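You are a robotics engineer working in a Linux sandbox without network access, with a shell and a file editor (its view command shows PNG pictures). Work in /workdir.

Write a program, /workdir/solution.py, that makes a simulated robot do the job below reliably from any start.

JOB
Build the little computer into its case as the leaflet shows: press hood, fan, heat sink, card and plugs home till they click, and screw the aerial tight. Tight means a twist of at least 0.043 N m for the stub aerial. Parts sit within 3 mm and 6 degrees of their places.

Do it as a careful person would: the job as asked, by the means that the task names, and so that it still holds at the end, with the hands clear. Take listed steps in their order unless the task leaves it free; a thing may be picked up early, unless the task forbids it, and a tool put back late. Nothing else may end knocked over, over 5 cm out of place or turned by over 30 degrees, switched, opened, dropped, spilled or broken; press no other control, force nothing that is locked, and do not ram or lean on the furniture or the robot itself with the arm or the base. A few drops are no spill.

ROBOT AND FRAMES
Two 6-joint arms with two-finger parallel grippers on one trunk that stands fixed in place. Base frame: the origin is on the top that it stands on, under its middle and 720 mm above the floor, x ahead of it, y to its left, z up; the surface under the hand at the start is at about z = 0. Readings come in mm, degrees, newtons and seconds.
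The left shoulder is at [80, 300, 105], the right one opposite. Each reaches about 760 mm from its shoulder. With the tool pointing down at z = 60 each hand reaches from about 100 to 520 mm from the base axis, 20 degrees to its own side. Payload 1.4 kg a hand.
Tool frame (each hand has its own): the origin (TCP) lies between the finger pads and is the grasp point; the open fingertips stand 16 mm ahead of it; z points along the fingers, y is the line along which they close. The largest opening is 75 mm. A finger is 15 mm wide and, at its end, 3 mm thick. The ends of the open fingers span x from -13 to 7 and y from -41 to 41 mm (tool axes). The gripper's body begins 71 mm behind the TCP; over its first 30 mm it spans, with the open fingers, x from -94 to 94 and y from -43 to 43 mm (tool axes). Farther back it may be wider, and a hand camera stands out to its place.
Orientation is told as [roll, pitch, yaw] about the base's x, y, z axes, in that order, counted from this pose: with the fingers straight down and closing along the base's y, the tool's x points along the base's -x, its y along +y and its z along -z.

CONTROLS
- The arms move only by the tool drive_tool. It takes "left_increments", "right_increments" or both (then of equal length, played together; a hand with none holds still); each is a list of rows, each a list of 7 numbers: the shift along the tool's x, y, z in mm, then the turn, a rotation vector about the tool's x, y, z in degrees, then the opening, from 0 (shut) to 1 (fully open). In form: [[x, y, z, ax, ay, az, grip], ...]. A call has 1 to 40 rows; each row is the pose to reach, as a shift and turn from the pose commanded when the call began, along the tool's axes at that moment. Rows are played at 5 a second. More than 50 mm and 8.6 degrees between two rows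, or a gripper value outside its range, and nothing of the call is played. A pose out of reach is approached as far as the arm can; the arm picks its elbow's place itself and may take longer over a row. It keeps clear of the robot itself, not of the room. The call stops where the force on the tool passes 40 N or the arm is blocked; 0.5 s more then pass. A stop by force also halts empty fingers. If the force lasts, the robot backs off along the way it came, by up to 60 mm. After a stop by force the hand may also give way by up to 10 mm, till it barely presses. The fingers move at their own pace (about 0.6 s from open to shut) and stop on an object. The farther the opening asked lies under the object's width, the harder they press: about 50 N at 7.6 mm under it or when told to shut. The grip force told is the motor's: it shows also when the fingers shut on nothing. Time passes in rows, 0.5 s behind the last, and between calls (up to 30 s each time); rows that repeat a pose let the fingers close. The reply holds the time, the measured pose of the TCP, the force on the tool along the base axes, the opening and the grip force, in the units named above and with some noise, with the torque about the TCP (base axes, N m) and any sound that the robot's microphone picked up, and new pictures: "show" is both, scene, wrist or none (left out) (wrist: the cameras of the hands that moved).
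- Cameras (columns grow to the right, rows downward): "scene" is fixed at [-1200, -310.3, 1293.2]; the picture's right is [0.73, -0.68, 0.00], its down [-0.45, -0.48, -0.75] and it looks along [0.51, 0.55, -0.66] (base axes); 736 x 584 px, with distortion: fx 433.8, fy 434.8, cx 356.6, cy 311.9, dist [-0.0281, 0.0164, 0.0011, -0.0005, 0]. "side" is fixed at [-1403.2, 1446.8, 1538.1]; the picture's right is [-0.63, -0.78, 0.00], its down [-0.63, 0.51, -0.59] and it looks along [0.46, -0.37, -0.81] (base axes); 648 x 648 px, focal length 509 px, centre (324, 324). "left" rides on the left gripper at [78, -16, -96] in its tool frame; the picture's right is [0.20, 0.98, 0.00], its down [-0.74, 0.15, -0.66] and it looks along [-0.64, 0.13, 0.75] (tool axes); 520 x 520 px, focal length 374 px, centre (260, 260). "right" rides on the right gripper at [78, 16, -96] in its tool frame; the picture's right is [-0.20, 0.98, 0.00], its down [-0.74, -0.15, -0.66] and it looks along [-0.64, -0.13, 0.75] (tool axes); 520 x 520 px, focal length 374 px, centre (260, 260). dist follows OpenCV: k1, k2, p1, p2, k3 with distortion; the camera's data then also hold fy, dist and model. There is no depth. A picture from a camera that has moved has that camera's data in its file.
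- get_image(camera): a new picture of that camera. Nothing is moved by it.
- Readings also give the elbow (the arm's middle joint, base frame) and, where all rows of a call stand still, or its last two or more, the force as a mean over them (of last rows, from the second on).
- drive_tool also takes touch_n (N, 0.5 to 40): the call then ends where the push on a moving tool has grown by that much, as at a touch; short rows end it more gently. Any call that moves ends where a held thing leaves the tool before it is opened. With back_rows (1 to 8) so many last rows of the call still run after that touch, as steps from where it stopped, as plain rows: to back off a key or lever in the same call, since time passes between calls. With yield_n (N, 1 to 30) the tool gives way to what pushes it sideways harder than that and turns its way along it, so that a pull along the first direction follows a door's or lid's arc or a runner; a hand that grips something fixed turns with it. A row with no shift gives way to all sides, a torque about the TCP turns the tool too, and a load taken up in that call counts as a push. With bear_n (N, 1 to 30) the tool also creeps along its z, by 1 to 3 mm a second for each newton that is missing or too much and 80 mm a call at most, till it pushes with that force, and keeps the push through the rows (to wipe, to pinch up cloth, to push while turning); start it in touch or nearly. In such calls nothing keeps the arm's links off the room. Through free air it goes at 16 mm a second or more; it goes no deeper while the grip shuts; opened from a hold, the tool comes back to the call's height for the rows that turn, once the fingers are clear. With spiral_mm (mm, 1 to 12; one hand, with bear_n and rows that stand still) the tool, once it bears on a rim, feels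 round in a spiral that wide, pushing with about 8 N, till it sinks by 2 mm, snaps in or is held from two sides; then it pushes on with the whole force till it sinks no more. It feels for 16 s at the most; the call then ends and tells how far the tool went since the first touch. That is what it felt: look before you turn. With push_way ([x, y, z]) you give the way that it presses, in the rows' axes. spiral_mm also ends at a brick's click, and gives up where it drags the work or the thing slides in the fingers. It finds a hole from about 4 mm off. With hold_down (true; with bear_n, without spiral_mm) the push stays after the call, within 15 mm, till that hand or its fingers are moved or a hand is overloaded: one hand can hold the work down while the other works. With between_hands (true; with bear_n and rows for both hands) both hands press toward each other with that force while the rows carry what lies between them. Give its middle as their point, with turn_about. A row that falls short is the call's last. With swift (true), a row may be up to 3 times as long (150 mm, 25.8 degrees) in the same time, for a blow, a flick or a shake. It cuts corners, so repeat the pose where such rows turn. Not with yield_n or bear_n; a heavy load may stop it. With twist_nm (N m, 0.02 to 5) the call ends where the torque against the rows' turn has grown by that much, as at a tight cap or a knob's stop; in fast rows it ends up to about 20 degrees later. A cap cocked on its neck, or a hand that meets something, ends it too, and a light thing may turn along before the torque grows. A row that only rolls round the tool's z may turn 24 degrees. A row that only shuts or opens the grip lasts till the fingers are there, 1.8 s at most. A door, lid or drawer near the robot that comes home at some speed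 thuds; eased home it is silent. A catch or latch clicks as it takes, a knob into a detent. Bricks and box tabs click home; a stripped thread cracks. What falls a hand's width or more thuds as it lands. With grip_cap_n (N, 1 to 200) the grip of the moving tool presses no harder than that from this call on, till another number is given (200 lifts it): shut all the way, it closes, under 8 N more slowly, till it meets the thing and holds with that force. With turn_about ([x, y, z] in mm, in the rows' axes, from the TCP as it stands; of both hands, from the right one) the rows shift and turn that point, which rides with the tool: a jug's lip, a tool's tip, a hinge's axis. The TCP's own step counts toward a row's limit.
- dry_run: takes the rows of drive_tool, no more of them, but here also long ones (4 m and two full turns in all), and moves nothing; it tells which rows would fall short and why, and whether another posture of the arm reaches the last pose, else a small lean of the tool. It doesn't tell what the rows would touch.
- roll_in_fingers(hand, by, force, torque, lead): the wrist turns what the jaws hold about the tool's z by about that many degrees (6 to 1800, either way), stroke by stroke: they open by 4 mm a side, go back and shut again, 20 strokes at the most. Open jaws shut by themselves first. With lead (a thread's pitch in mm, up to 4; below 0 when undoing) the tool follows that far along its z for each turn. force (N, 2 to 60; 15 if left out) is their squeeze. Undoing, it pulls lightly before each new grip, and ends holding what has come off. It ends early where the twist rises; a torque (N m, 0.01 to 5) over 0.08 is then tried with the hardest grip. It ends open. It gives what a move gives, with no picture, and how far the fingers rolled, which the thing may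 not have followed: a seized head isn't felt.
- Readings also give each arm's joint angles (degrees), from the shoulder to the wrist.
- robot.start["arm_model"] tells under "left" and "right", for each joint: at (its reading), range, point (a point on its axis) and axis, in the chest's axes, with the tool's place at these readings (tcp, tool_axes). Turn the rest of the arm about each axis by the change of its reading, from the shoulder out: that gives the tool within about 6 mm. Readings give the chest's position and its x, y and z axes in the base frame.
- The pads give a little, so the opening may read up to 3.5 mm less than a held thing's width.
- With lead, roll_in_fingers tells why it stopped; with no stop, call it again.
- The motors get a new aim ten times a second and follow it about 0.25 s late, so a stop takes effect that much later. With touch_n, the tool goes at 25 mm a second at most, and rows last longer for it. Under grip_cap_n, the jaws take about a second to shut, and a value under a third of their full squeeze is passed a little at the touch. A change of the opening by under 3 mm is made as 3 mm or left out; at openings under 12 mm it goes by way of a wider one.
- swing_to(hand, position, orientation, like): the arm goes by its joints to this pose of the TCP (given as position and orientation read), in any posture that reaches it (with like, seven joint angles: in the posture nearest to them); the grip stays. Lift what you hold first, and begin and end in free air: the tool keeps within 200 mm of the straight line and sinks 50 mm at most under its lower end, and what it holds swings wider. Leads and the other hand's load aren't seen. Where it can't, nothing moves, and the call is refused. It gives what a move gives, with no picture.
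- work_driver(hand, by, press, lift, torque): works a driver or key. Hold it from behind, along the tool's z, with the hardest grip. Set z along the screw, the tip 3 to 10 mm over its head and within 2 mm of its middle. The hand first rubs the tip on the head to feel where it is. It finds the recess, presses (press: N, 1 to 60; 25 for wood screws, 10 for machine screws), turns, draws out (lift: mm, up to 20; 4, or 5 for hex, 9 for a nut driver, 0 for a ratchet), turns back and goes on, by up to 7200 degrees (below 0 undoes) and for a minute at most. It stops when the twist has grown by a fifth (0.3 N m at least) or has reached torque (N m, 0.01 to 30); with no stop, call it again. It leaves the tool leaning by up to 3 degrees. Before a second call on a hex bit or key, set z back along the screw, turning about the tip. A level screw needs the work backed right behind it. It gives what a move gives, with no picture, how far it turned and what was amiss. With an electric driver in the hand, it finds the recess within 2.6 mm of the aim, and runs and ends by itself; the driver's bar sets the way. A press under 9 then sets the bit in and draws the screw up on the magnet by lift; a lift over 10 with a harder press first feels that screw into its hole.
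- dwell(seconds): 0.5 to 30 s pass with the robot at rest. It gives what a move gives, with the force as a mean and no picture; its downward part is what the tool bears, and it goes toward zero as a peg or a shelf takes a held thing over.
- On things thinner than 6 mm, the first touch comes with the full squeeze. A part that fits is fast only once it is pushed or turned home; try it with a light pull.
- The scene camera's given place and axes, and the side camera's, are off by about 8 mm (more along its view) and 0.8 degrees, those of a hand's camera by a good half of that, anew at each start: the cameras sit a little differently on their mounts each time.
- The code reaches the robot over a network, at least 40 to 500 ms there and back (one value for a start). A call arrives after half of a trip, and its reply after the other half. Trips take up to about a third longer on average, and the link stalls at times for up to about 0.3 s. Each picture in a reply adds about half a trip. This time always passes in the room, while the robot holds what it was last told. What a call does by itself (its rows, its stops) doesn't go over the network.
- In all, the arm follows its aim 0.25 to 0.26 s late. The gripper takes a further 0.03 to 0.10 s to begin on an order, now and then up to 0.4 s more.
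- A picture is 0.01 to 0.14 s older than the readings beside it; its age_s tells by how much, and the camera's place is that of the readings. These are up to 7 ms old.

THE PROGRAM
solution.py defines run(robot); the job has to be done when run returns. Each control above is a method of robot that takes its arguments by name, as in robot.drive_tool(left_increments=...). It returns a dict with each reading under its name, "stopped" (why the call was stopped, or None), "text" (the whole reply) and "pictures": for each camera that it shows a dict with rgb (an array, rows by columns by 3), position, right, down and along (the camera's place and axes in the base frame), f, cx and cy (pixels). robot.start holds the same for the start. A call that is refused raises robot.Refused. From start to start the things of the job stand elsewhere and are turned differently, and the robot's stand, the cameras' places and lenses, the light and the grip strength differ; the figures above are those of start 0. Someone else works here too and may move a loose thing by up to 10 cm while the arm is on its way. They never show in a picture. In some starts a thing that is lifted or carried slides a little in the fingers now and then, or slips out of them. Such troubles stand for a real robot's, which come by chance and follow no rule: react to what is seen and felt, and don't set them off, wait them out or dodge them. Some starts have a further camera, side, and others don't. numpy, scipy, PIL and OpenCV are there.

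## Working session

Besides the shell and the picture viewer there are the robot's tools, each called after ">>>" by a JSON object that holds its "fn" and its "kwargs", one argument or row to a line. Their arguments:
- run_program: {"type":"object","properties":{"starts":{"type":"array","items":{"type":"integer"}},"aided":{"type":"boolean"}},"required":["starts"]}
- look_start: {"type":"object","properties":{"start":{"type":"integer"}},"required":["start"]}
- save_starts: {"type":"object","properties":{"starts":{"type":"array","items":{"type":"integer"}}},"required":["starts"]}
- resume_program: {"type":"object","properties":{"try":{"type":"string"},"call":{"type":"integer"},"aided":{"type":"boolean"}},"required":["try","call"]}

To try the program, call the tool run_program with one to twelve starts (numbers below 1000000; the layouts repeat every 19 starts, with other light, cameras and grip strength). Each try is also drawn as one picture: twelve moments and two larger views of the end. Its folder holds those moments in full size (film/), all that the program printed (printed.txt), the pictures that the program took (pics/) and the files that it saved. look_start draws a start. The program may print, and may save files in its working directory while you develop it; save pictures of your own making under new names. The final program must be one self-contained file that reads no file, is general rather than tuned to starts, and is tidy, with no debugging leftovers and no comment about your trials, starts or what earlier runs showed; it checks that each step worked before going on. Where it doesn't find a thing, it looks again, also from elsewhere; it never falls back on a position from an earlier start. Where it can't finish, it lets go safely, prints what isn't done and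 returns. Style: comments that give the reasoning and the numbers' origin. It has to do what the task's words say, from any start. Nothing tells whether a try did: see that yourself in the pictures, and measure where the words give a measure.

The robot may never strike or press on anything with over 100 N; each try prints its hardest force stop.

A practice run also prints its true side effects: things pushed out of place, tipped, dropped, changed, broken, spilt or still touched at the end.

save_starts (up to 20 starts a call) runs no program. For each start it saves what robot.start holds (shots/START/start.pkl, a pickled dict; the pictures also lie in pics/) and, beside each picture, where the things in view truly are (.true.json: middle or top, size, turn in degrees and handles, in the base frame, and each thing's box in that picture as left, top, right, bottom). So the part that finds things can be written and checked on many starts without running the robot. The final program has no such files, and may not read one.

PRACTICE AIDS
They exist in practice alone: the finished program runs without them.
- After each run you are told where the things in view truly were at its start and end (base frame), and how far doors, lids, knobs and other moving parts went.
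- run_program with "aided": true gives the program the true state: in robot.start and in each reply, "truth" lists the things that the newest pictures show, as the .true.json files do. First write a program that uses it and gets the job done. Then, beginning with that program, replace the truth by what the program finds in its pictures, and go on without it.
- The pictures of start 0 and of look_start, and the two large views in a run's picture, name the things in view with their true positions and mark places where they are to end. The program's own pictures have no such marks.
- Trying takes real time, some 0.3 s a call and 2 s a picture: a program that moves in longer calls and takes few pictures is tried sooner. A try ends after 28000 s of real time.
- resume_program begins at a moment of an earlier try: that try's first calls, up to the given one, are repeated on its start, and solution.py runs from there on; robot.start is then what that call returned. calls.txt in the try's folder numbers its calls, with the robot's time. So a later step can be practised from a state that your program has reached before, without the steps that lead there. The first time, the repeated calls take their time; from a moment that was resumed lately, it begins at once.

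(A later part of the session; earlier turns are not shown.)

```bash
cd /workdir; cat src/p4_cell.py src/p5_find.py
```

```text
# ---------------------------------------------------------------------------------------------
# The parts, in the leaflet's order.

@dataclass
class Part:
    name: str
    shape: Shape
    host: str = None      # what it goes onto ...
    seat: tuple = None    # ... and where, in the host's frame
    turns: tuple = (0,)   # the yaws in which it fits there
    clear: float = 0.0    # how far over its seat it is well clear of everything
    lead: float = 0.0     # how far over its seat it stays when it misses its pins, socket or stud
    caught: float = 0.0   # how far it must have sunk to be pressed; sink and card hardly sink unpressed
    play: float = 0.7     # how well it is lined up: about half of what its chamfers catch
    holds: tuple = ()     # x, y, height of the fingertips, yaw of the closing line from y, width
    clicks: bool = True


HALVES, QUARTERS, ROUND = (0, 180), (0, 90, 180, 270), tuple(range(0, 360, 30))
PARTS = {part.name: part for part in (
    Part("base", base_shape()),
    Part("holder", holder_shape()),
    # The board lies too flat to take by its edges: its two USB sockets make a handle.
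    Part("board", board_shape(), "base", (0, 0, 15.9), (0,), 22, 6.5, 3.7, 0.8,
         ((22, -8.5, 5, 0, 25.7), (22, -8.5, 5.5, 90, 16)), clicks=False),
    Part("heat sink", sink_shape(), "board", (-18, -8, 1.9), QUARTERS, 19, 4, 4, 0.55, ((0, 0, 5, 0, 22), (0, 0, 5, 90, 22))),
    Part("card", card_shape(), "board", (-14, 19, 1.9), HALVES, 21, 5.5, 5.5, 0.6, ((0, 0, 12, 0, 4.7), (0, 0, 10, 90, 33))),
    Part("hood", hood_shape(), "base", (0, 0, 10), (0,), 24, 8, 5.5, 0.9, ((0, 0, 24, 0, 58.7),)),
    Part("fan", fan_shape(), "hood", (-18, -8, 37.8), QUARTERS, 21, 5.3, 3.7, 0.55, ((0, 0, 4, 0, 34), (0, 0, 4, 90, 34))),
    Part("aerial", aerial_shape(), "board", (26, 18, 8.7), ROUND, 28, 7, 4.2, 0.6,
         tuple((0, 0, 41, yaw, 10.8) for yaw in ROUND[:6]), clicks=False),
    Part("receiver", plug_shape(49.3), "board", (22.05, 0, 2.9), HALVES, 28, 11, 8, 0.6, ((0, 0, 35, 90, 18), (0, 0, 35, 0, 8.5))),
    Part("stick", plug_shape(57.3), "board", (22.05, -17, 2.9), HALVES, 28, 11, 8, 0.6, ((0, 0, 43, 90, 18), (0, 0, 43, 0, 8.5))),
)}
IN_HOLDER = {"aerial": (30.2, 20, 11.8), "receiver": (28, -20, 12), "stick": (-28, -20, 12)}
OTHER = {"left": "right", "right": "left"}
TIPS = np.array([-1.5, 0, 16])  # the middle of the fingers' ends, in the tool's frame
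# The robot itself: a mast that leans back from a round foot, and the two arms' stands.
TRUNK = (Shape().turned((0, 0), [(0, 104), (60, 104)]).turned((0, 0), [(60, 80), (100, 80)])
         .hull([level(circle(46), (-2, 0), 100), level(circle(46), (-90, 0), 600)])
         .turned((60, 300), [(0, 120), (150, 120)]).turned((60, -300), [(0, 120), (150, 120)]).done(6))


# ---------------------------------------------------------------------------------------------
# The robot at its table: seeing, and getting about.

class Cell:
    GOOD = 0.45            # the least score of a true fit; false ones of small shapes reach 0.4
    OVERHEAD = 80          # the things about that are not modelled are lower than this
    PARKED = np.array([-15, -10, 104, 80, 90, 0])  # high up and drawn in
    # Maps of the table have cells of 5 mm, with these middles.
    MAP = np.stack(np.meshgrid(np.arange(-200, 801, 5.0), np.arange(-900, 901, 5.0), indexing="ij"), -1)
    # How a part may move in the fingers, in the tool's axes: as they shut, as it is pressed, as it slips.
    CLOSING = (0.4, 1.5, 0.3, 1, 0.7, 1.5)
    PRESSED = (0.25, 0.2, 0.5, 0.4, 1, 0.3)
    SLIPPING = (0.8, 0.3, 4, 0.7, 5, 0.7)

    def __init__(self, robot):
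        self.robot = robot
        self.arms = {side: Arm(robot, side) for side in ("left", "right")}
        self.belief = Belief(self.arms)
        self.held = {side: None for side in self.arms}
        self.seated = []
        self.stirred = set()  # held parts that may have moved in the fingers since they were measured
        self.clutter = np.zeros(self.MAP.shape[:2])  # how high unknown things may stand

    def known(self):
        return [name for name in PARTS if name in self.belief.parent]

    def picture(self, side):
        """The picture that came with the arm's last move, or else a new one."""
        arm = self.arms[side]
        if side not in arm.reply["pictures"]:
            arm.reply["pictures"] = self.robot.get_image(camera=side)["pictures"]
        self.belief.moved(side)
        return Picture(arm.reply["pictures"][side])

    def hiders(self, side, but):
        """What may hide a shape from this camera, each grown by the doubt about its place."""
        to_eye = inv(self.belief.where(side + " eye"))
        things = [(PARTS[name].shape, to_eye @ self.belief.where(name), 0.3) for name in self.known() if name != but]
        opening = self.arms[side].opening + (3 if self.held[side] == but else 0)  # the pads sink into a held part
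        return things + [(hand_shape(round(opening)), to_eye @ self.belief.where(side), 0.8)]

    def see_fingers(self, side, picture):
        """The open fingers show how the camera sits on its hand."""
        at, slopes = self.belief.relative(side + " eye", side)
        fit = picture.search(hand_shape(self.arms[side].opening), at, slopes @ self.belief.cov @ slopes.T, [])
        if fit.score > 0.5:
            self.belief.learn(side + " eye", side, fit, np.diag(np.square((0.3, 0.3, 0.3, 0.5, 0.5, 0.5))))
        return fit.score > 0.5

    def in_fingers(self, name, spread):
        to_part = adjoint(inv(self.belief.local[name]))
        return to_part @ np.diag(np.square(spread)) @ to_part.T

    def play_of(self, name):
        """How the part may have got away from where it is believed to be, as a covariance."""
        parent = self.belief.parent[name]
        if parent in self.arms:
            return self.in_fingers(name, self.SLIPPING)
        return np.diag(np.square((6, 6, 0.1, 0.05, 0.05, 4) if parent == "table" else (1, 1, 2, 1.5, 1.5, 2)))

    def floor_of(self, name, at):
        """A fit's least error. Rounded edges and highlights shift an outline by some 0.2 mm, which
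        on a small part looks like a large change of distance or tilt."""
        shape = PARTS[name].shape
        ray = (inv(at)[:3, 3] - shape.middle) * 0.25 / shape.radius
        floor = np.diag(np.square([0.1] * 3 + [np.degrees(0.15 / shape.radius)] * 3))
        floor[:3, :3] += np.outer(ray, ray)
        floor[5, 5] += 1e4 * (PARTS[name].turns == ROUND)  # nothing shows a round part's yaw
        to_origin = adjoint(pose(shape.middle))
        return to_origin @ floor @ to_origin.T * (3 if self.belief.parent[name] in self.arms else 1)

    def see(self, side, picture, name):
        """Measures a part in the picture; tells whether it was there."""
        belief, shape, eye = self.belief, PARTS[name].shape, side + " eye"
        at, slopes = belief.relative(eye, name)
        cov, others = slopes @ belief.cov @ slopes.T, self.hiders(side, name)
        fit = picture.search(shape, at, cov + np.diag([0.04] * 6), others, keep=2)
        if fit.score < 0.75 and name not in self.seated:
            wide = picture.search(shape, at, cov + self.play_of(name), others)
            if wide.score > max(fit.score + 0.07, self.GOOD) and wide.pixels > 0.6 * fit.pixels:
                before, after = (picture.project(carry(m, shape.sparse)) for m in (at, wide.at))
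                if norm(after - before).mean() > 1.5:
                    belief.loosen(name, self.play_of(name))
                    self.stirred.add(name)
                    fit = wide
                    print("   WIDE", name)  #D
        self.last = name, fit, others, at  #D
        if fit.score < self.GOOD or fit.pixels < 80:
            return False
        # A held part shows the same side in every picture: a second look would only repeat the errors.
        if belief.parent[name] not in self.arms or name in self.stirred:
            belief.learn(eye, name, fit, self.floor_of(name, at))
        self.stirred.discard(name)
        return True

    def look(self, side, *names):
        """Measures the parts in a new picture; returns those that were not seen."""
        picture = self.picture(side)
        return [name for name in names if not self.see(side, picture, name)]

    def obstacles(self, but=()):
        loads = self.held.values()
        return [(PARTS[name].shape, self.belief.where(name)) for name in self.known()
                if name not in but and name not in loads] + [(TRUNK, np.eye(4))]

    def cells(self, points):
        index = np.round((points[..., :2] - self.MAP[0, 0]) / 5).astype(int)
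        return tuple(np.moveaxis(np.clip(index, 0, np.subtract(self.MAP.shape[:2], 1)), -1, 0))

    def intrusion(self, points):
        """How deep the points may reach into unknown things."""
        return (self.clutter[self.cells(points)] - points[:, 2]).max()

    def is_free(self, side, way, floor, wary):
        """Whether the hand and its load keep over the floor, and 12 mm clear of all, at these joint angles."""
        moving = [(hand_shape(round(self.arms[side].opening)), np.eye(4))]
        if self.held[side]:
            moving.append((PARTS[self.held[side]].shape, self.belief.local[self.held[side]]))
        things = self.obstacles() + [(hand_shape(75), self.belief.where(OTHER[side]))]
        for joints in way:
            tool = self.belief.tool_at(side, joints)
            for shape, local in moving:
                at = tool @ local
                points = carry(at, shape.sparse)
                if points[:, 2].min() < floor or wary and self.intrusion(points) > -10:
                    return False
                if any(gap(shape, at, other, other_at, 12) < (12 if wary else 3) for other, other_at in things):
                    return False
        return True

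    def climb(self, side, joints, height):
        """Joint angles straight up from these, until the tool is at this height. Far out, the
        wrist's range ends, and the tool leans."""
        way, tool = [joints], self.belief.tool_at(side, joints)
        rise = height - tool[2, 3]
        for up in np.linspace(0, rise, int(np.ceil(rise / 25)) + 1)[1:] if rise > 1 else ():
            joints = self.belief.joints_for(side, flat(z=up) @ tool, joints, margin=3)
            if joints is None:
                break
            way.append(joints)
        return way

    def route(self, side, start, end):
        """A way from start to end: straight up, across at the least height that is free, straight down."""
        arm = self.arms[side]
        far = norm(arm.forward(start)[:2, 3] - arm.forward(end)[:2, 3]) > 40
        for wary, height in itertools.product((True, False), range(100 if far else 40, 280, 20)):
            up, down = self.climb(side, start, height), self.climb(side, end, height)[::-1]
            middle = (up[-1] + down[0]) / 2
            for bend in (None, (0, -15, 8, 0, 0, 0), (0, 12, -16, 0, 0, 0)):  # straight, drawn in, or further out
                stops = [up[-1], down[0]] if bend is None else [up[-1], middle + bend, down[0]]
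                across = [up[-1]] + [q for a, b in zip(stops, stops[1:]) for q in arm.between(a, b, 25)]
                if (bend is None or arm.slack(stops[1]) > 0) and self.is_free(side, across, self.OVERHEAD if far else 10, wary):
                    # The arm runs 0.25 s behind and would cut the corners: it waits a row at each.
                    return up + ([up[-1]] if len(up) > 1 else []) + stops[1:] + ([down[0]] if len(down) > 1 else []) + down[1:]
        raise Trouble(f"no free way for the {side} arm")

    def play(self, side, stops, last=(), **options):
        """Moves through the stops, then plays the rows last."""
        arm = self.arms[side]
        way = [q for a, b in zip([arm.aimed()] + stops, stops) for q in arm.between(a, b, 45)]
        if not arm.follow(way + list(last), **options):
            raise Trouble(f"the {side} arm was stopped: {arm.reply['stopped'] or 'out of reach'}")

    def reach(self, side, goal):
        joints = self.belief.joints_for(side, goal)
        if self.arms[side].slack(joints) < 0:
            raise Trouble(f"the {side} arm cannot reach {goal[:3, 3].round()}")
        return joints

    def travel(self, side, joints, **options):
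        arm = self.arms[side]
        self.play(side, self.route(side, arm.joints, joints)[1:], [joints] * 2, **options)

    def park(self, side):
        if np.abs(self.arms[side].joints - self.PARKED).max() > 5:
            self.travel(side, self.PARKED)

    def foot(self, side):
        """The point of the tool that comes down first: under the held part, or the fingertips."""
        return self.belief.local[self.held[side]][:3, 3] if self.held[side] else TIPS

    def land(self, side, joints, **options):
        """A short, exact move."""
        rows = self.arms[side].landing(joints, self.foot(side))
        rise = self.belief.where(side)[2, 3] - self.belief.tool_at(side, rows[0])[2, 3]
        stops = self.climb(side, joints, self.belief.tool_at(side, joints)[2, 3] + rise)[:0:-1] if rise > 15 else []
        self.play(side, stops + rows[:1], rows[1:], exact=True, **options)

    def rows_through(self, side, poses):
        arm = self.arms[side]
        way = [arm.joints]
        for goal in poses:
            joints = self.belief.joints_for(side, goal, way[-1], margin=2)
            way.append(way[-1] if joints is None else joints)
        return list(arm.leading(np.array(way)))

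    def line_to(self, side, goal, stride):
        start = self.belief.where(side)
        shift = diff(start, goal)
        count = int(np.ceil(max(norm(shift[:3]) / stride, norm(shift[3:]) / 4, 1)))
        return self.rows_through(side, [start @ step(shift * (i + 1) / count) for i in range(count)])

    def glide(self, side, goal, stride=8, **options):
        """A straight move at close quarters."""
        rows = self.line_to(side, goal, stride)
        self.play(side, rows[:1], rows[1:] + rows[-1:] * 2, **options)

    def bear(self, side, rows, **options):
        """Plays rows in touch with something, where the joints' lag tells nothing of the aim."""
        arm = self.arms[side]
        way = [q for a, b in zip([arm.aimed()] + rows, rows) for q in arm.between(a, b, 45)]
        return arm.drive([arm.forward(joints) for joints in way], **options)


# ---------------------------------------------------------------------------------------------
# Finding things. Colours are given as Picture.tint gives them: a mean, and how widely it varies.

TABLE = (0, 0, 0), (0.06, 0.08, 0.7)
GREY = (-0.12, 0.29, -0.3), (0.07, 0.1, 0.45)
DARK = (-0.12, 0.27, -0.6), (0.12, 0.15, 0.6)
YELLOW = (-0.05, -0.4, 0.3), (0.1, 0.25, 0.5)
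PURPLE = (0.06, 0.48, -0.3), (0.12, 0.13, 0.5)
TEAL = (-0.78, 0.27, 0), (0.25, 0.11, 0.7)
COPPER = (0.38, -0.1, -0.1), (0.18, 0.15, 0.6)
ORANGE = (0.55, -0.37, -0.1), (0.17, 0.23, 0.6)
GREEN = (-0.62, -0.08, -0.3), (0.28, 0.22, 0.7)
RED = (0.97, 0.08, -0.3), (0.23, 0.23, 0.7)
WOOD = (0.15, -0.06, 0), (0.07, 0.09, 0.5)


def dots(xs, ys):
    return np.array(list(itertools.product(xs, ys)), float)


def rim(width, depth):
    return np.delete(dots((-width / 2, 0, width / 2), (-depth / 2, 0, depth / 2)), 4, 0)


# How each thing looks from above: a colour, a height, and where at that height it shows.
PATTERNS = {
    "base": ((GREY, 10, rim(134, 84)), (YELLOW, 10, dots((-26.3, 26.3), [-38.5])), (TABLE, 0, rim(175, 125))),
    "holder": ((RED, 66, dots((-33, -23), [-20])), (WOOD, 12, rim(92, 62)), (TABLE, 0, rim(135, 105))),
    "board": ((PURPLE, 2, rim(74, 46)), (TABLE, 0, rim(108, 76))),
    "heat sink": ((COPPER, 16, dots((-6, 0, 6), (-6, 0, 6))), (TABLE, 6, circle(56, 8))),
    "card": ((GREEN, 23, dots((-12, -4, 4, 12), [0])), (DARK, 10, dots((-8, 8), [0])),
             (TABLE, 12, dots((-28, 28), [0])), (TABLE, 12, dots((-10, 10), (-20, 20)))),
    "hood": ((TEAL, 38, np.r_[dots((-50, 3, 50), (-22, 0, 22)), dots((-35, -18), [18])]), (TABLE, 25, rim(150, 100))),
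    "fan": ((ORANGE, 13, circle(9, 4)), (DARK, 15, rim(27, 27)), (TABLE, 6, circle(70, 8))),
}


class Finder(Cell):
    GRID = 2.5    # of the search for a pattern
    FOUND = 0.3   # the least merit of a sighting; other things and the leaflet's drawings stay under it
    # Postures that look straight down from 380 mm. The hand hides a third of each picture, so
    # they overlap well, and a second round, if it is needed, has the camera on the other side.
    SWEEPS = [[np.array([turn, -20, 105, 75, 90 - 35 * way, 90 * way]) for turn in range(45, -106, -30)] for way in (1, -1)]

    def __init__(self, robot):
        super().__init__(robot)
        self.merits = dict.fromkeys(PATTERNS, 0.0)  # of each thing's best sighting; 0 while it is to be found

    def hosts(self, name):
        """What the part stands on, from the table up."""
        parent = self.belief.parent[name]
        return self.hosts(parent) + [parent] if parent in PARTS else []

    def lose(self, name):
        root = (self.hosts(name) + [name])[0]
        self.merits[root] = 0.0
        return Missing(f"the {root} is not where it was")

    def match_pattern(self, side, picture, name):
        """How well a thing's pattern fits somewhere on the table (0 to 1), and where."""
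        eye = self.belief.where(side + " eye")
        centre = eye[:2, 3] - eye[:2, 2] * eye[2, 3] / eye[2, 2]
        steps, pad = self.GRID * np.arange(-170, 171), 46
        places = centre + np.stack(np.meshgrid(steps, steps, indexing="ij"), -1)
        size, layers, best = len(steps) - 2 * pad, [], (0.0, None)
        for colour, height, points in PATTERNS[name]:
            seen = carry(inv(eye), np.dstack([places, np.full(places.shape[:2], height)]))
            layers.append((picture.sample(picture.likeness(colour), picture.project(seen)) * picture.inside(seen), points))
        for yaw in range(0, 360 // len(PARTS[name].turns), 10):
            total = 1
            for layer, points in layers:
                shifts = np.round(points @ flat(yaw=yaw)[:2, :2].T / self.GRID).astype(int) + pad
                total = total * sum(layer[i:i + size, j:j + size] for i, j in shifts) / len(points)
            i, j = np.unravel_index(total.argmax(), total.shape)
            if total[i, j] > best[0]:
                best = total[i, j], flat(*places[i + pad, j + pad], 0, yaw)
        return best[0] ** (1 / len(layers)), best[1]

    def sight(self, side, picture, name):
        """Looks for a thing anywhere in the picture, by colour first and then by its edges."""
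        belief, shape, eye = self.belief, PARTS[name].shape, side + " eye"
        likeness, guess = self.match_pattern(side, picture, name)
        if likeness < 0.45:
            return
        # The guess lies on the right ray whatever the camera's error: only distance and tilt are in doubt.
        table, slopes = belief.relative(eye, "table")
        slopes, at = adjoint(inv(guess)) @ slopes, table @ guess
        doubt, ray = np.diag(slopes @ belief.cov @ slopes.T), np.r_[unit(inv(at)[:3, 3]), 0, 0, 0]
        cov = np.diag([16, 16, 0.1, doubt[3], doubt[4], (300 / shape.radius) ** 2]) + 1.5 * doubt[2] * np.outer(ray, ray)
        others = self.hiders(side, name)[-1:] + [(PARTS[rider].shape, at @ belief.relative(name, rider)[0], 3)
                                                for rider in self.known() if name in self.hosts(rider)]
        turns = HALVES if name in ("hood", "board") else (0,)  # their patterns hardly tell their ends apart
        fit = max((picture.search(shape, at @ flat(yaw=turn), cov, others) for turn in turns), key=lambda fit: fit.score)
        merit, same = likeness * fit.score, False
        print(f"   sight {name} {likeness:.2f} {fit.score:.2f}", (belief.where(eye) @ fit.at)[:3, 3].round())  #D
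        if merit < self.FOUND:
            return
        if self.merits[name]:
            seen = min((fit.at @ flat(yaw=turn) for turn in PARTS[name].turns), key=lambda m: abs(diff(table @ belief.where(name), m)[5]))
            apart = diff(table @ belief.where(name), seen)
            same = norm(apart[:2]) < 12 + 3.5 * np.sqrt(doubt[0] + doubt[1]) and abs(apart[5]) < 20
        if same:
            fit = picture.fit(shape, seen, seen, cov, others, (1, 0.8))
        elif merit > self.merits[name]:
            self.stand_on_table(name, inv(table) @ fit.at, 60)
        else:
            return
        belief.learn(eye, name, fit, 2 * self.floor_of(name, fit.at))
        self.merits[name] = max(self.merits[name], merit)

    def stand_on_table(self, name, at, doubt):
        yaw = np.degrees(np.arctan2(at[1, 0], at[0, 0]))
        self.belief.put(name, "table", flat(*at[:2, 3], 0, yaw), (doubt, doubt, 0.3, 0.15, 0.15, doubt / 2))
        for plug, place in IN_HOLDER.items():
            if name == "holder" and plug not in self.belief.parent:
                self.belief.put(plug, "holder", flat(*place), (0.5, 0.5, 0.3, 0.7, 0.7, 1.5))

    def wanted(self):
        """The things that stand on the table by themselves, or are thought to."""
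        return [name for name in PATTERNS if self.belief.parent.get(name, "table") == "table"]

    def survey(self):
        """Sweeps both hand cameras over the table, to find the things and the room between them."""
        views = []
        self.merits = {name: min(merit, self.FOUND) for name, merit in self.merits.items()}
        for sweep in self.SWEEPS:
            for side in self.arms:
                self.park(OTHER[side])
                for joints in sweep:
                    self.travel(side, joints, grip=0, show="wrist")
                    picture = self.picture(side)
                    self.robot.note("survey", side=side)  #D
                    views.append((side, self.arms[side].joints, picture.bare()))
                    for name in self.wanted():
                        self.sight(side, picture, name)
            if all(self.merits[name] for name in self.wanted()):
                break
        self.map_clutter(views, picture)

    def map_clutter(self, views, lens):
        """Wherever no view shows bare table and no known thing stands, something else does. It is
        taken to rise from its rim as steeply as the leaflets on their stands."""
        floor = np.dstack([self.MAP, np.zeros(self.MAP.shape[:2])])
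        bare = np.zeros(self.MAP.shape[:2], np.uint8)
        for side, joints, mask in views:
            seen = carry(inv(self.belief.tool_at(side, joints) @ self.belief.local[side + " eye"]), floor)
            bare |= lens.sample(mask, lens.project(seen), cv2.INTER_NEAREST) & lens.inside(seen)
        for name in self.known():
            outline = cv2.convexHull(np.int32(np.transpose(self.cells(carry(self.belief.where(name), PARTS[name].shape.sparse))[::-1])))
            cv2.fillConvexPoly(bare, outline, 1)
            cv2.polylines(bare, [outline], True, 1, 5)
        covered = cv2.morphologyEx(1 - bare, cv2.MORPH_OPEN, np.ones((2, 2)))
        depth = 5 * cv2.distanceTransform(covered, cv2.DIST_L2, 3)
        self.clutter = np.where(covered, np.minimum(20 + 1.3 * depth, 200), 0)
```

```bash
cd /workdir; cat src/p6_job.py; cat dev/hooks.py dev/build.py dev/rp.py dev/sv.py dev/feas.py dev/viz.py; cat solution.py
```

```text
# ---------------------------------------------------------------------------------------------
# The job.

@dataclass
class Plan:
    side: str
    grasp: np.ndarray  # the tool in the part's frame
    width: float
    merit: float
    turn: float = 0.0  # the part's yaw on its host


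class Job(Finder):
    PARKED = np.array([-15, -10, 104, 80, 90, 0])
    HOVER = 4.5  # how far over its pins, socket or stud a part is lined up
    SPARE = 14  # how much wider than a part the fingers open to take it

    def seat_of(self, part, turn):
        return self.belief.where(part.host) @ flat(*part.seat, turn)

    def top_of(self, name):
        return carry(self.belief.where(name), PARTS[name].shape.sparse)[:, 2].max()

    def grasps(self, part):
        for (x, y, z, yaw, width), flip, lean in itertools.product(part.holds, HALVES, (0, 10, -10, 20, -20, 30, -30)):
            # A leaning finger's end dips by half its width times the sine.
            tips = flat(x, y, z + 6.3 * abs(np.sin(np.radians(lean))), yaw + flip)
            yield tips @ DOWN @ pose(turn=(0, lean, 0)) @ pose(-TIPS), width, lean

    def ease(self, side, part, tool, width, rise):
        """How well the hand stands at this pose and rise over it: the least of its joints' slack
        (degrees) and of twice the room round its fingers (mm), up to 12."""
        arm, least = self.arms[side], 12.0
        for up in (0, rise):
            least = min(least, arm.slack(self.belief.joints_for(side, flat(z=up) @ tool)) - 1.5)
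            if least < 0:
                return least
        hands = [hand_shape(min(round(width + spare), 75)) for spare in (0, 6)]
        return min(least, 2 * min(gap(hand, tool, other, at, 8) for other, at in self.obstacles([part.name]) for hand in hands) - 1)

    def plans(self, part):
        found = []
        for side in self.arms:
            for grasp, width, lean in self.grasps(part):
                at_pick = self.ease(side, part, self.belief.where(part.name) @ grasp, width, 20)
                for turn in part.turns if at_pick > 0 else ():
                    at_seat = self.ease(side, part, self.seat_of(part, turn) @ grasp, width, part.clear)
                    if at_seat > 0:
                        found.append(Plan(side, grasp, width, min(at_pick, 6) + at_seat - 0.4 * abs(lean), turn))
        return sorted(found, key=lambda plan: -plan.merit)

    def park(self, side):
        if np.abs(self.arms[side].joints - self.PARKED).max() > 5:
            self.travel(side, self.PARKED)

    def over(self, side, goal, height, **options):
        """Travels to a place over the goal, with the tool at about this height."""
        self.park(OTHER[side])
        self.travel(side, self.climb(side, self.reach(side, goal), height)[-1], show="wrist", **options)

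    def hosts(self, name):
        """What the part stands on, from the table up."""
        parent = self.belief.parent[name]
        return self.hosts(parent) + [parent] if parent in PARTS else []

    def straddle(self, part, plan):
        """Brings the open fingers down on both sides of the part."""
        side, arm, belief = plan.side, self.arms[plan.side], self.belief
        goal = belief.where(part.name) @ plan.grasp
        # The fingers line up just over the part's top, where a landing's swing touches nothing.
        rise = self.top_of(part.name) + 8 - carry(goal, TIPS)[2]
        self.over(side, goal, max(100, goal[2, 3] + rise + 15), grip=(plan.width + self.SPARE) / WIDEST)
        for _ in range(5):
            if part.name in self.look(side, *self.hosts(part.name), part.name):
                raise Trouble(f"the {part.name} is not where it was")
            goal = belief.where(part.name) @ plan.grasp
            error = diff(flat(z=rise) @ goal, belief.where(side))
            print("  hover", error.round(2), arm.surprise.round(2))
            if norm(error[:2]) < 1.6 and abs(error[2]) < 3 and norm(error[3:]) < 1.5:
                break
            self.land(side, self.reach(side, flat(z=rise) @ goal), show="wrist")
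        self.glide(side, goal, show="wrist")
        self.look(side, *self.hosts(part.name), part.name)
        print("  down", diff(belief.where(part.name) @ plan.grasp, belief.where(side)).round(2), arm.surprise.round(2), arm.reply[side + "_ft_force"])

    def pick(self, part, plan):
        side, arm, belief = plan.side, self.arms[plan.side], self.belief
        self.straddle(part, plan)
        arm.drive([arm.aim] * 2, grip=0, grip_cap_n=200, show="wrist")
        if not plan.width - 5 < arm.opening < plan.width + 2:
            raise Trouble(f"the fingers shut to {arm.opening} mm on the {part.name}")
        belief.attach(part.name, side)
        belief.loosen(part.name, self.in_fingers(part.name, self.CLOSING))
        self.held[side] = part.name
        self.look(side, part.name)
        self.glide(side, flat(z=25) @ belief.where(side), show="wrist")
        self.look(side, part.name)
        print("  lifted", arm.opening, diff(inv(plan.grasp), belief.local[part.name]).round(2), arm.surprise.round(2))

    def offset(self, part, plan):
        """Looks how far the part is from its seat, in the seat's axes."""
        around = [name for name in ("base", "board", "hood") if name in self.seated and name != part.name]
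        missing = self.look(plan.side, *around, part.name)
        arm = self.arms[plan.side]
        if self.held[plan.side] and arm.opening < plan.width - 4:
            raise Trouble(f"the {part.name} has slipped out")
        error = diff(self.seat_of(part, plan.turn), self.belief.where(part.name))
        print("  offset", part.name, error.round(2), missing, arm.surprise.round(2), arm.reply[plan.side + "_ft_force"], arm.reply["time_s"])
        return error

    def line_up(self, part, plan, aside):
        """Brings the held part to hang where the shoulder alone will swing it onto its place.
        Each landing scatters by about 0.6 mm, so it is repeated until one is good."""
        side, arm, belief = plan.side, self.arms[plan.side], self.belief
        for i in range(9):
            error = self.offset(part, plan)
            local = belief.local[part.name]
            goal = pose(aside) @ self.seat_of(part, plan.turn) @ flat(z=part.lead)
            miss = diff(goal, belief.tool_at(side, arm.swing(arm.joints, local[:3, 3], error[2] - part.lead)) @ local)
            print("  miss", miss.round(2))
            if norm(miss[:2]) < part.play + 0.04 * i and abs(error[2] - part.lead - self.HOVER) < 3 and norm(miss[3:]) < 1.2 + 0.05 * i:
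                return error[2]
            # The first landing at a new place may be 5 mm off, so it keeps clear of everything.
            high = error[2] > part.clear - 5
            if high and (error[2] > part.clear + 6 or norm(error[:2]) > 2.5 or arm.push() > 6):
                joints = self.reach(side, flat(z=part.clear - part.lead) @ goal @ inv(local))
            else:
                joints = arm.swing(self.reach(side, goal @ inv(local)), local[:3, 3], -self.HOVER)
            self.land(side, joints, show="wrist")
        return error[2]

    def dip(self, side, drop):
        """Lowers the held part by the shoulder alone: several joints would not keep in step. Where
        it meets something, each mm that is left over presses with about 0.7 N."""
        arm = self.arms[side]
        rows = [arm.swing(arm.aimed(), self.foot(side), d) for d in np.linspace(0, drop, int(drop / 3) + 2)[1:]]
        self.bear(side, rows + rows[-1:] * 2, show="wrist")
        self.touched(self.held[side])

    def touched(self, name):
        self.belief.loosen("base", (0.3, 0.3, 0.02, 0.02, 0.02, 0.2))
        self.belief.loosen(name, self.in_fingers(name, self.PRESSED))

    def lower(self, side, goal):
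        """Sinks the held part to this pose at 20 mm a second, and lets it bear with about 4 N."""
        arm, local = self.arms[side], self.belief.local[self.held[side]]
        rows = self.line_to(side, flat(z=-1) @ goal @ inv(local), 4)
        load = arm.load(rows[-1], local[:3, 3], 3)
        self.bear(side, rows + [rows[-1] + load] * 3, show="wrist")
        self.touched(self.held[side])

    def press(self, side, point):
        """Presses straight down at this point of the tool, harder and harder, until something clicks.
        Push fits need up to 24 N; the gears' give costs a tenth of what is asked."""
        arm, clicks, start = self.arms[side], self.arms[side].clicks, self.arms[side].joints
        for low, high in ((4, 20), (20, 27), (27, 34)):
            loads = [arm.load(start, point, force) for force in (*np.linspace(low, high, 5)[1:], high, high)]
            self.bear(side, [start + load + arm.LAG * np.clip(load, -1, 1) for load in loads], show="wrist")
            print("  press", high, arm.reply[side + "_ft_force"], (arm.joints - start).round(1))
            if arm.clicks > clicks or arm.reply["stopped"]:
                break
        self.relax(side)
        return arm.clicks > clicks

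    def relax(self, side):
        """Takes the push off, or the hand would plunge when it lets go."""
        for _ in range(2):
            self.bear(side, [self.arms[side].joints] * 2, show="wrist")
            print("  relaxed", self.arms[side].reply[side + "_ft_force"])
            if self.arms[side].push() < 6:
                break

    def release(self, side, parent, width):
        """Opens the fingers, and draws them up clear of the part."""
        arm, belief, name = self.arms[side], self.belief, self.held[side]
        belief.attach(name, parent)
        belief.loosen(name, self.play_of(name) / 16)
        self.held[side] = None
        arm.drive([arm.aim] * 2, grip=(width + 7) / WIDEST)
        self.withdraw(side, name)

    def withdraw(self, side, name):
        tool = self.belief.where(side)
        self.glide(side, flat(z=self.top_of(name) + 15 - carry(tool, TIPS)[2]) @ tool, show="wrist")

    def insert(self, part, plan):
        side, arm, belief = plan.side, self.arms[plan.side], self.belief
        goal = self.seat_of(part, plan.turn) @ inv(belief.local[part.name])
        self.over(side, goal, max(100, goal[2, 3] + part.hover + 20))
        clicks = arm.clicks
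        for attempt in range(4):
            self.line_up(part, plan)
            self.lower(side, self.seat_of(part, plan.turn))
            error = self.offset(part, plan)
            if error[2] < max(part.lead - 2.5, 2) and norm(error[:2]) < 2:
                if part.name in ("board", "aerial"):
                    self.relax(side)
                    return
                if arm.clicks > clicks:
                    self.relax(side)
                    return
                done = self.press(side, belief.local[part.name][:3, 3])
                self.touched(part.name)
                self.offset(part, plan)
                if done:
                    return
            print("RETRY", part.name)
            self.glide(side, flat(z=part.hover + 2 - error[2]) @ belief.where(side), show="wrist")
        raise Trouble(f"the {part.name} does not go in")

    def settle(self, part, plan):
        """Lets go of a part that is home, and looks that it stays there."""
        self.release(plan.side, part.host, plan.width)
        self.belief.put(part.name, part.host, flat(*part.seat, plan.turn) @ flat(z=3 * (part.name == "aerial")), (0.3, 0.3, 0.2, 0.3, 0.3, 0.4))
        error = self.offset(part, plan)
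        self.seated.add(part.name)
        return error

    def round_aerial(self, yaw):
        part = PARTS["aerial"]
        return flat(0, 0, part.holds[0][2] + 2, yaw) @ DOWN @ pose(-TIPS)

    def stroke_room(self):
        """The hand, and the yaws from and to which it can best turn round the aerial: up to 160 degrees."""
        part, options = PARTS["aerial"], []
        for side in self.arms:
            eases = [self.ease(side, part, self.belief.where("aerial") @ self.round_aerial(yaw), 16, 5) for yaw in range(0, 360, 20)] * 2
            for first, count in itertools.product(range(18), range(2, 9)):
                least = min(eases[first:first + count + 1])
                if least > 1:
                    options.append((count + least / 4, side, 20 * (first + count), 20 * first))
        if not options:
            raise Trouble("no hand can turn round the aerial")
        return max(options)[1:]

    def screw(self):
        """Turns the aerial down stroke by stroke. The fingers limit the twist: squeezing with
        about 24 N they slip on it at some 0.14 N m, three times what counts as tight."""
        part, belief = PARTS["aerial"], self.belief
        side, start, end = self.stroke_room()
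        arm, yaws = self.arms[side], np.linspace(start, end, int(np.ceil((start - end) / 7)) + 1)
        self.straddle(part, Plan(side, self.round_aerial(start), 10.8, 0))
        twists, turned = [], 0
        while turned < 2400:
            poses = [belief.where("aerial") @ self.round_aerial(yaw) for yaw in yaws]
            arm.drive([arm.aim] * 2, grip=0, grip_cap_n=20)
            gripped = arm.opening
            self.bear(side, [row + arm.load(row, TIPS, 3) for row in self.rows_through(side, poses[1:])])
            twists.append(arm.reply[side + "_wrist_torque"][2])
            turned += start - end
            self.bear(side, [arm.joints])
            arm.drive([arm.aim] * 2, grip=22 / WIDEST)
            print("  stroke", turned, twists[-1], gripped, arm.reply[side + "_ft_force"])
            if len(twists) > 4 and min(twists[-2:]) - np.median(twists[:3]) > 0.06:
                break
            rows = self.rows_through(side, poses[-2::-1])
            self.play(side, rows[:1], rows[1:] + rows[-1:] * 3, show="wrist")
            belief.loosen("aerial", (0.1, 0.1, 0.4, 0.3, 0.3, 0))
            self.look(side, "base", "hood", "aerial")
            print("  back", diff(poses[0], belief.where(side)).round(1), arm.surprise.round(2), belief.local["aerial"][:3, 3].round(1))
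        self.withdraw(side, "aerial")
        return side, turned, twists
"""Development hooks: logs, overlays, truth-based finding."""
import sys,os,time,pickle; sys.path.insert(0,'/workdir/dev')
import main
from viz import *
from rec import Rec
REAL=sys.stdout
def quiet(): sys.stdout=open('verbose.txt','w',buffering=1)
def say(*a,**k): print(*a); print(*a,file=REAL,flush=True,**k)
TRUE={'base':'case base','holder':'plug holder','board':'computer board','heat sink':'heat sink','card':'servo card','hood':'case hood','fan':'cooling fan','aerial':'stub aerial','receiver':'trackball receiver','stick':'memory stick'}
def extra(r): return [l for l in r['text'].split('\n') if not l.startswith(('left_','right_','chest','time','head','stops so far')) and 'joints allow' not in l and 'mean force' not in l]
def truth_of(r,name):
    for t in r.get('truth') or []:
        if t['name']==TRUE[name]: return t
class Log(Rec):
    def __getattr__(s,n):
        fn=Rec.__getattr__(s,n)
        def call(**kw):
            r=fn(**kw); s.last=r; e=extra(r) if 'text' in r else []
            if (e and n!='get_image') or r.get('stopped'): print(f'   [{s.n} {n} t={r.get("time_s")}]',r.get('stopped'),e,flush=True)
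            return r
        return call
def install(job):
    os.makedirs('ov',exist_ok=True)
    cls=type(job); see0=cls.see; look0=cls.look
    def see(self,side,picture,name,*a,**k):
        t=time.process_time(); before=self.belief.local[name]
        ok=see0(self,side,picture,name,*a,**k); _,fit,others,at=self.last
        print(f'   see {self.robot.n} {name} {fit.score:.2f} px {fit.pixels:.0f} innov',diff(at,fit.at) if fit.score else None,'own',diff(before,self.belief.local[name]),f'{time.process_time()-t:.2f}s','' if ok else 'FAIL',flush=True)
        self._items.append((PARTS[name].shape,fit.at if fit.score else at,others)); self._txt+=f'\n{name} {fit.score:.2f}'; self._pic=picture
        self.robot.note('fit',name=name,side=side,at=fit.at,score=fit.score,info=fit.info,joints=self.arms[side].joints,world=self.belief.where(name))
        return ok
    def look(self,side,*names,**k):
        self._items=[]; self._txt=f'{self.robot.n}'
        out=look0(self,side,*names,**k)
        if self._items: cv2.imwrite(f'ov/{self.robot.n:03d}.jpg',draw(self._pic,self._items,size=760,text=self._txt,pad=25),[1,92])
        return out
    cls.see=see; cls.look=look; job._items=[]; job._txt=''
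def from_truth(job,r):
    for name in PARTS:
        t=truth_of(r,name)
        if t and name not in job.belief.parent and name not in IN_HOLDER:
            job.belief.put(name,'table',flat(*t['centre'][:2],0,t['yaw']),(.5,.5,.2,.1,.1,.5))
            if name=='holder':
                for n,p in IN_HOLDER.items(): job.belief.put(n,'holder',flat(*p),(.5,.5,.3,.7,.7,1.5))
def save(job,tag):
    rob=job.robot; job.robot=None
    rep={}
    for h,a in job.arms.items(): a.robot=None; rep[h]=a.reply; a.reply=None
    st={k:v for k,v in job.__dict__.items() if k not in('last','_items','_pic')}
    pickle.dump(st,open(f'state_{rob.n:03d}_{tag}.pkl','wb'))
    job.robot=rob
    for h,a in job.arms.items(): a.robot=rob; a.reply=rep[h]
    print('STATE',rob.n,tag,'t',rob.last.get('time_s'),'cpu',round(time.process_time(),1),flush=True)
def restore(robot,path):
    job=Job.__new__(Job); job.__dict__.update(pickle.load(open(path,'rb'))); job.robot=robot
    robot.n=int(os.path.basename(path).split('_')[1])
    for a in job.arms.values():
        a.robot=robot; a.reply=dict(robot.start); a.reply['pictures']={}
    robot.last=robot.start
    return job
def aided_survey(job):
    robot=job.robot
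    from_truth(job,robot.start)
    for side in job.arms: job.see_fingers(side,job.picture(side))
    for side in job.arms: job.play(side,[job.PARKED])
    for side in job.arms:
        for j1 in (-45,0,45):
            q=np.array([j1,-20,105,75,55,90.]); job.play(side,[q],[q],grip=0,show='wrist'); robot.note('survey',side=side)
            from_truth(job,robot.last); pic=job.picture(side)
            eye=inv(job.belief.where(side+' eye'))
            names=[n for n in('base','hood','board','holder','fan','heat sink','card') if n in job.belief.parent and pic.inside(carry(eye@job.belief.where(n),PARTS[n].shape.sparse)).mean()>.6]
            job.look(side,*names)
        job.play(side,[job.PARKED])
def refind(job,name):
    r=job.robot.get_image(camera='scene'); t=truth_of(r,name); say('refind',name,t and t['centre'])
    job.belief.put(name,'table',flat(*t['centre'][:2],0,t['yaw']),(2,2,.2,.1,.1,1))
def do(job,name,turn=None):
    robot=job.robot; part=PARTS[name]
    for k in range(2):
        t0=time.process_time(); plans=job.plans(part); print('PART',name,[(p.side,p.width,p.turn,round(float(p.merit),1)) for p in plans[:4]],round(time.process_time()-t0,1))
        if not plans: say('no plan',name); return False
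        plan=([p for p in plans if p.turn==turn and p.merit>3]+plans)[0]; job.plan=plan
        try: job.pick(part,plan); break
        except Trouble as t:
            say('trouble',t)
            if k: raise
            refind(job,'holder' if name in IN_HOLDER else name)
    save(job,name[:4]+'_picked')
    job.insert(part,plan)
    e=job.settle(part,plan); say(name,plan.side[0],plan.width,plan.turn,e[:3].round(1),end='; ') ; save(job,name[:4]+'_done')
    if name=='aerial': r=job.screw(); say('screw',r[0][0],r[1],end='; '); save(job,'screwed')
    return True
import glob
src=''.join(open(f).read() for f in sorted(glob.glob('/workdir/src/p*.py')))
open('/workdir/dev/main.py','w').write(src)
import sys,pickle,os; sys.path.insert(0,'/workdir/dev')
from viz import *; from rec import load
import main
def calls(run):
    L=load(f'/workdir/runs/{run}/log.pkl'); return [None]+[e for e in L[1:] if e[0]!='note'],L
def state(run,fn):
    job=Job.__new__(Job); job.__dict__.update(pickle.load(open(f'/workdir/runs/{run}/{fn}','rb'))); return job
def feed(job,side,rep):
    job.arms[side].read(rep); return job.picture(side)
from rp import *
from hooks import TRUE
import glob
def surveys(pat='*'):
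    for f in sorted(glob.glob(f'/workdir/dev/surveys/{pat}.pkl')):
        d=pickle.load(open(f,'rb'))
        class R: start=d['start']
        d['name']=os.path.basename(f)[:-4]; d['R']=R
        d['true']={n:flat(*d['truth'][TRUE[n]]['centre'][:2],0 if n not in IN_HOLDER else 12,d['truth'][TRUE[n]]['yaw']) for n in PARTS if TRUE[n] in d['truth']}
        yield d
from rp import *
from hooks import TRUE
import glob,json,re
def layout(s):
    txt=open('/workdir/dev/lay.txt').read().split('== start ')[s+1]; out={}
    for n,t in TRUE.items():
        m=re.search(t+r' +\[(.*?)\] \[.*?\] (\S+)',txt)
        if m: c=[float(x) for x in m[1].split(',')]; out[n]=(c[0],c[1],float(m[2]))
    return out
def make(s):
    class R: start=pickle.load(open(f'/workdir/shots/{s}/start.pkl','rb'))
    job=Job(R); lay=layout(s)
    for a in job.arms.values(): a.joints=job.PARKED.astype(float)
    for n in PARTS:
        if n in IN_HOLDER: job.belief.put(n,'holder',flat(*IN_HOLDER[n]),[1]*6)
        else: job.belief.put(n,'table',flat(*lay[n][:2],0,lay[n][2]),[1]*6)
    return job,lay
if __name__=='__main__':
  for s in range(19):
    try: job,lay=make(s)
    except KeyError as e: print(s,'missing',e); continue
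    line=f'{s:2d} base{lay["base"]} '
    for n,part in PARTS.items():
        if not part.host: continue
        p=job.plans(part)
        line+=f' {n[:4]}:'+(f'{p[0].side[0]}{p[0].merit:.0f}' if p else f'NONE{lay[n] if n in lay else lay["holder"]}')
        job.belief.put(n,part.host,flat(*part.seat,p[0].turn if p else 0),[1]*6); job.seated.add(n)
    print(line)
import sys; sys.path.insert(0,'/workdir/dev')
from main import *
from sheet import sheet
np.set_printoptions(precision=2,suppress=True,linewidth=190)
COLS=[(0,255,255),(255,0,255),(0,255,0),(0,0,255),(255,255,0),(255,128,0),(255,255,255)]*3
def draw(pic,items,scale=2,pad=14,box=None,gain=1.5,text='',size=None):
    """items: (shape, at, others)"""
    uvs=[pic.lines(s,at,pic.visible(s,at,o))[1] for s,at,o in items]
    al=np.concatenate(uvs+[np.zeros((0,2))])
    if box is None and len(al):
        lo=np.maximum(al.min(0).astype(int)-pad,0); hi=np.minimum(al.max(0).astype(int)+pad,520)
    else:
        box=box or (0,0,520,520); lo,hi=np.array(box[:2]),np.array(box[2:])
    if size: scale=min(size/max(hi-lo),6)
    im=pic.rgb[lo[1]:hi[1],lo[0]:hi[0],::-1]
    im=cv2.resize((255*(im/255.)**(1/gain)).astype(np.uint8),None,fx=scale,fy=scale,interpolation=cv2.INTER_CUBIC)
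    for uv,col in zip(uvs,COLS):
        for u,v in np.round((uv-lo+.5)*scale-.5).astype(int):
            if u>=0 and v>=0: im[v:v+1+(scale>3),u:u+1+(scale>3)]=col
    im=np.ascontiguousarray(im[::-1,::-1])
    for i,t in enumerate(text.split('\n')):
        cv2.putText(im,t,(3,14+15*i),0,.45,(0,0,0),3); cv2.putText(im,t,(3,14+15*i),0,.45,(255,255,255),1)
    return im
import sys,glob; sys.path.insert(0,'/workdir/dev')
from hooks import *
def run(robot):
    quiet(); t=robot.start['time_s']; robot=Log(robot)
    src={192.0:('015_start21/state_081_fan_picked.pkl','fan'),198.7:('015_start28/state_074_fan_picked.pkl','fan')}
    key=min(src,key=lambda k:abs(k-t))
    path,name=src[key] if abs(key-t)<3 else (glob.glob('/workdir/runs/015_start19/state*aeri_picked.pkl')[0][14:],'aerial')
    job=restore(robot,'/workdir/runs/'+path); install(job); B=job.belief
    part=PARTS[name]; plan=job.plan; side=plan.side; arm=job.arms[side]
    goal=job.seat_of(part,plan.turn)@inv(B.local[name]); job.over(side,goal,max(100,goal[2,3]+part.clear+10))
    c0=arm.clicks
    for i in range(10):
        n=robot.n; h=job.line_up(part,plan,(0,0,0)); n=robot.n-n
        m=diff(job.seat_of(part,plan.turn),B.tool_at(side,arm.swing(arm.joints,job.foot(side),h-part.lead))@B.local[name]); q=arm.joints
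        job.dip(side,h-part.lead+6); e=job.offset(part,plan); say(i,n,'pred',m[:2].round(1),round(h,1),'got',e.round(1),arm.push(),(arm.joints-q).round(1))
        if arm.clicks>c0: say('clicked'); break
        job.glide(side,flat(z=part.lead+8-e[2])@B.where(side),show='wrist')
```

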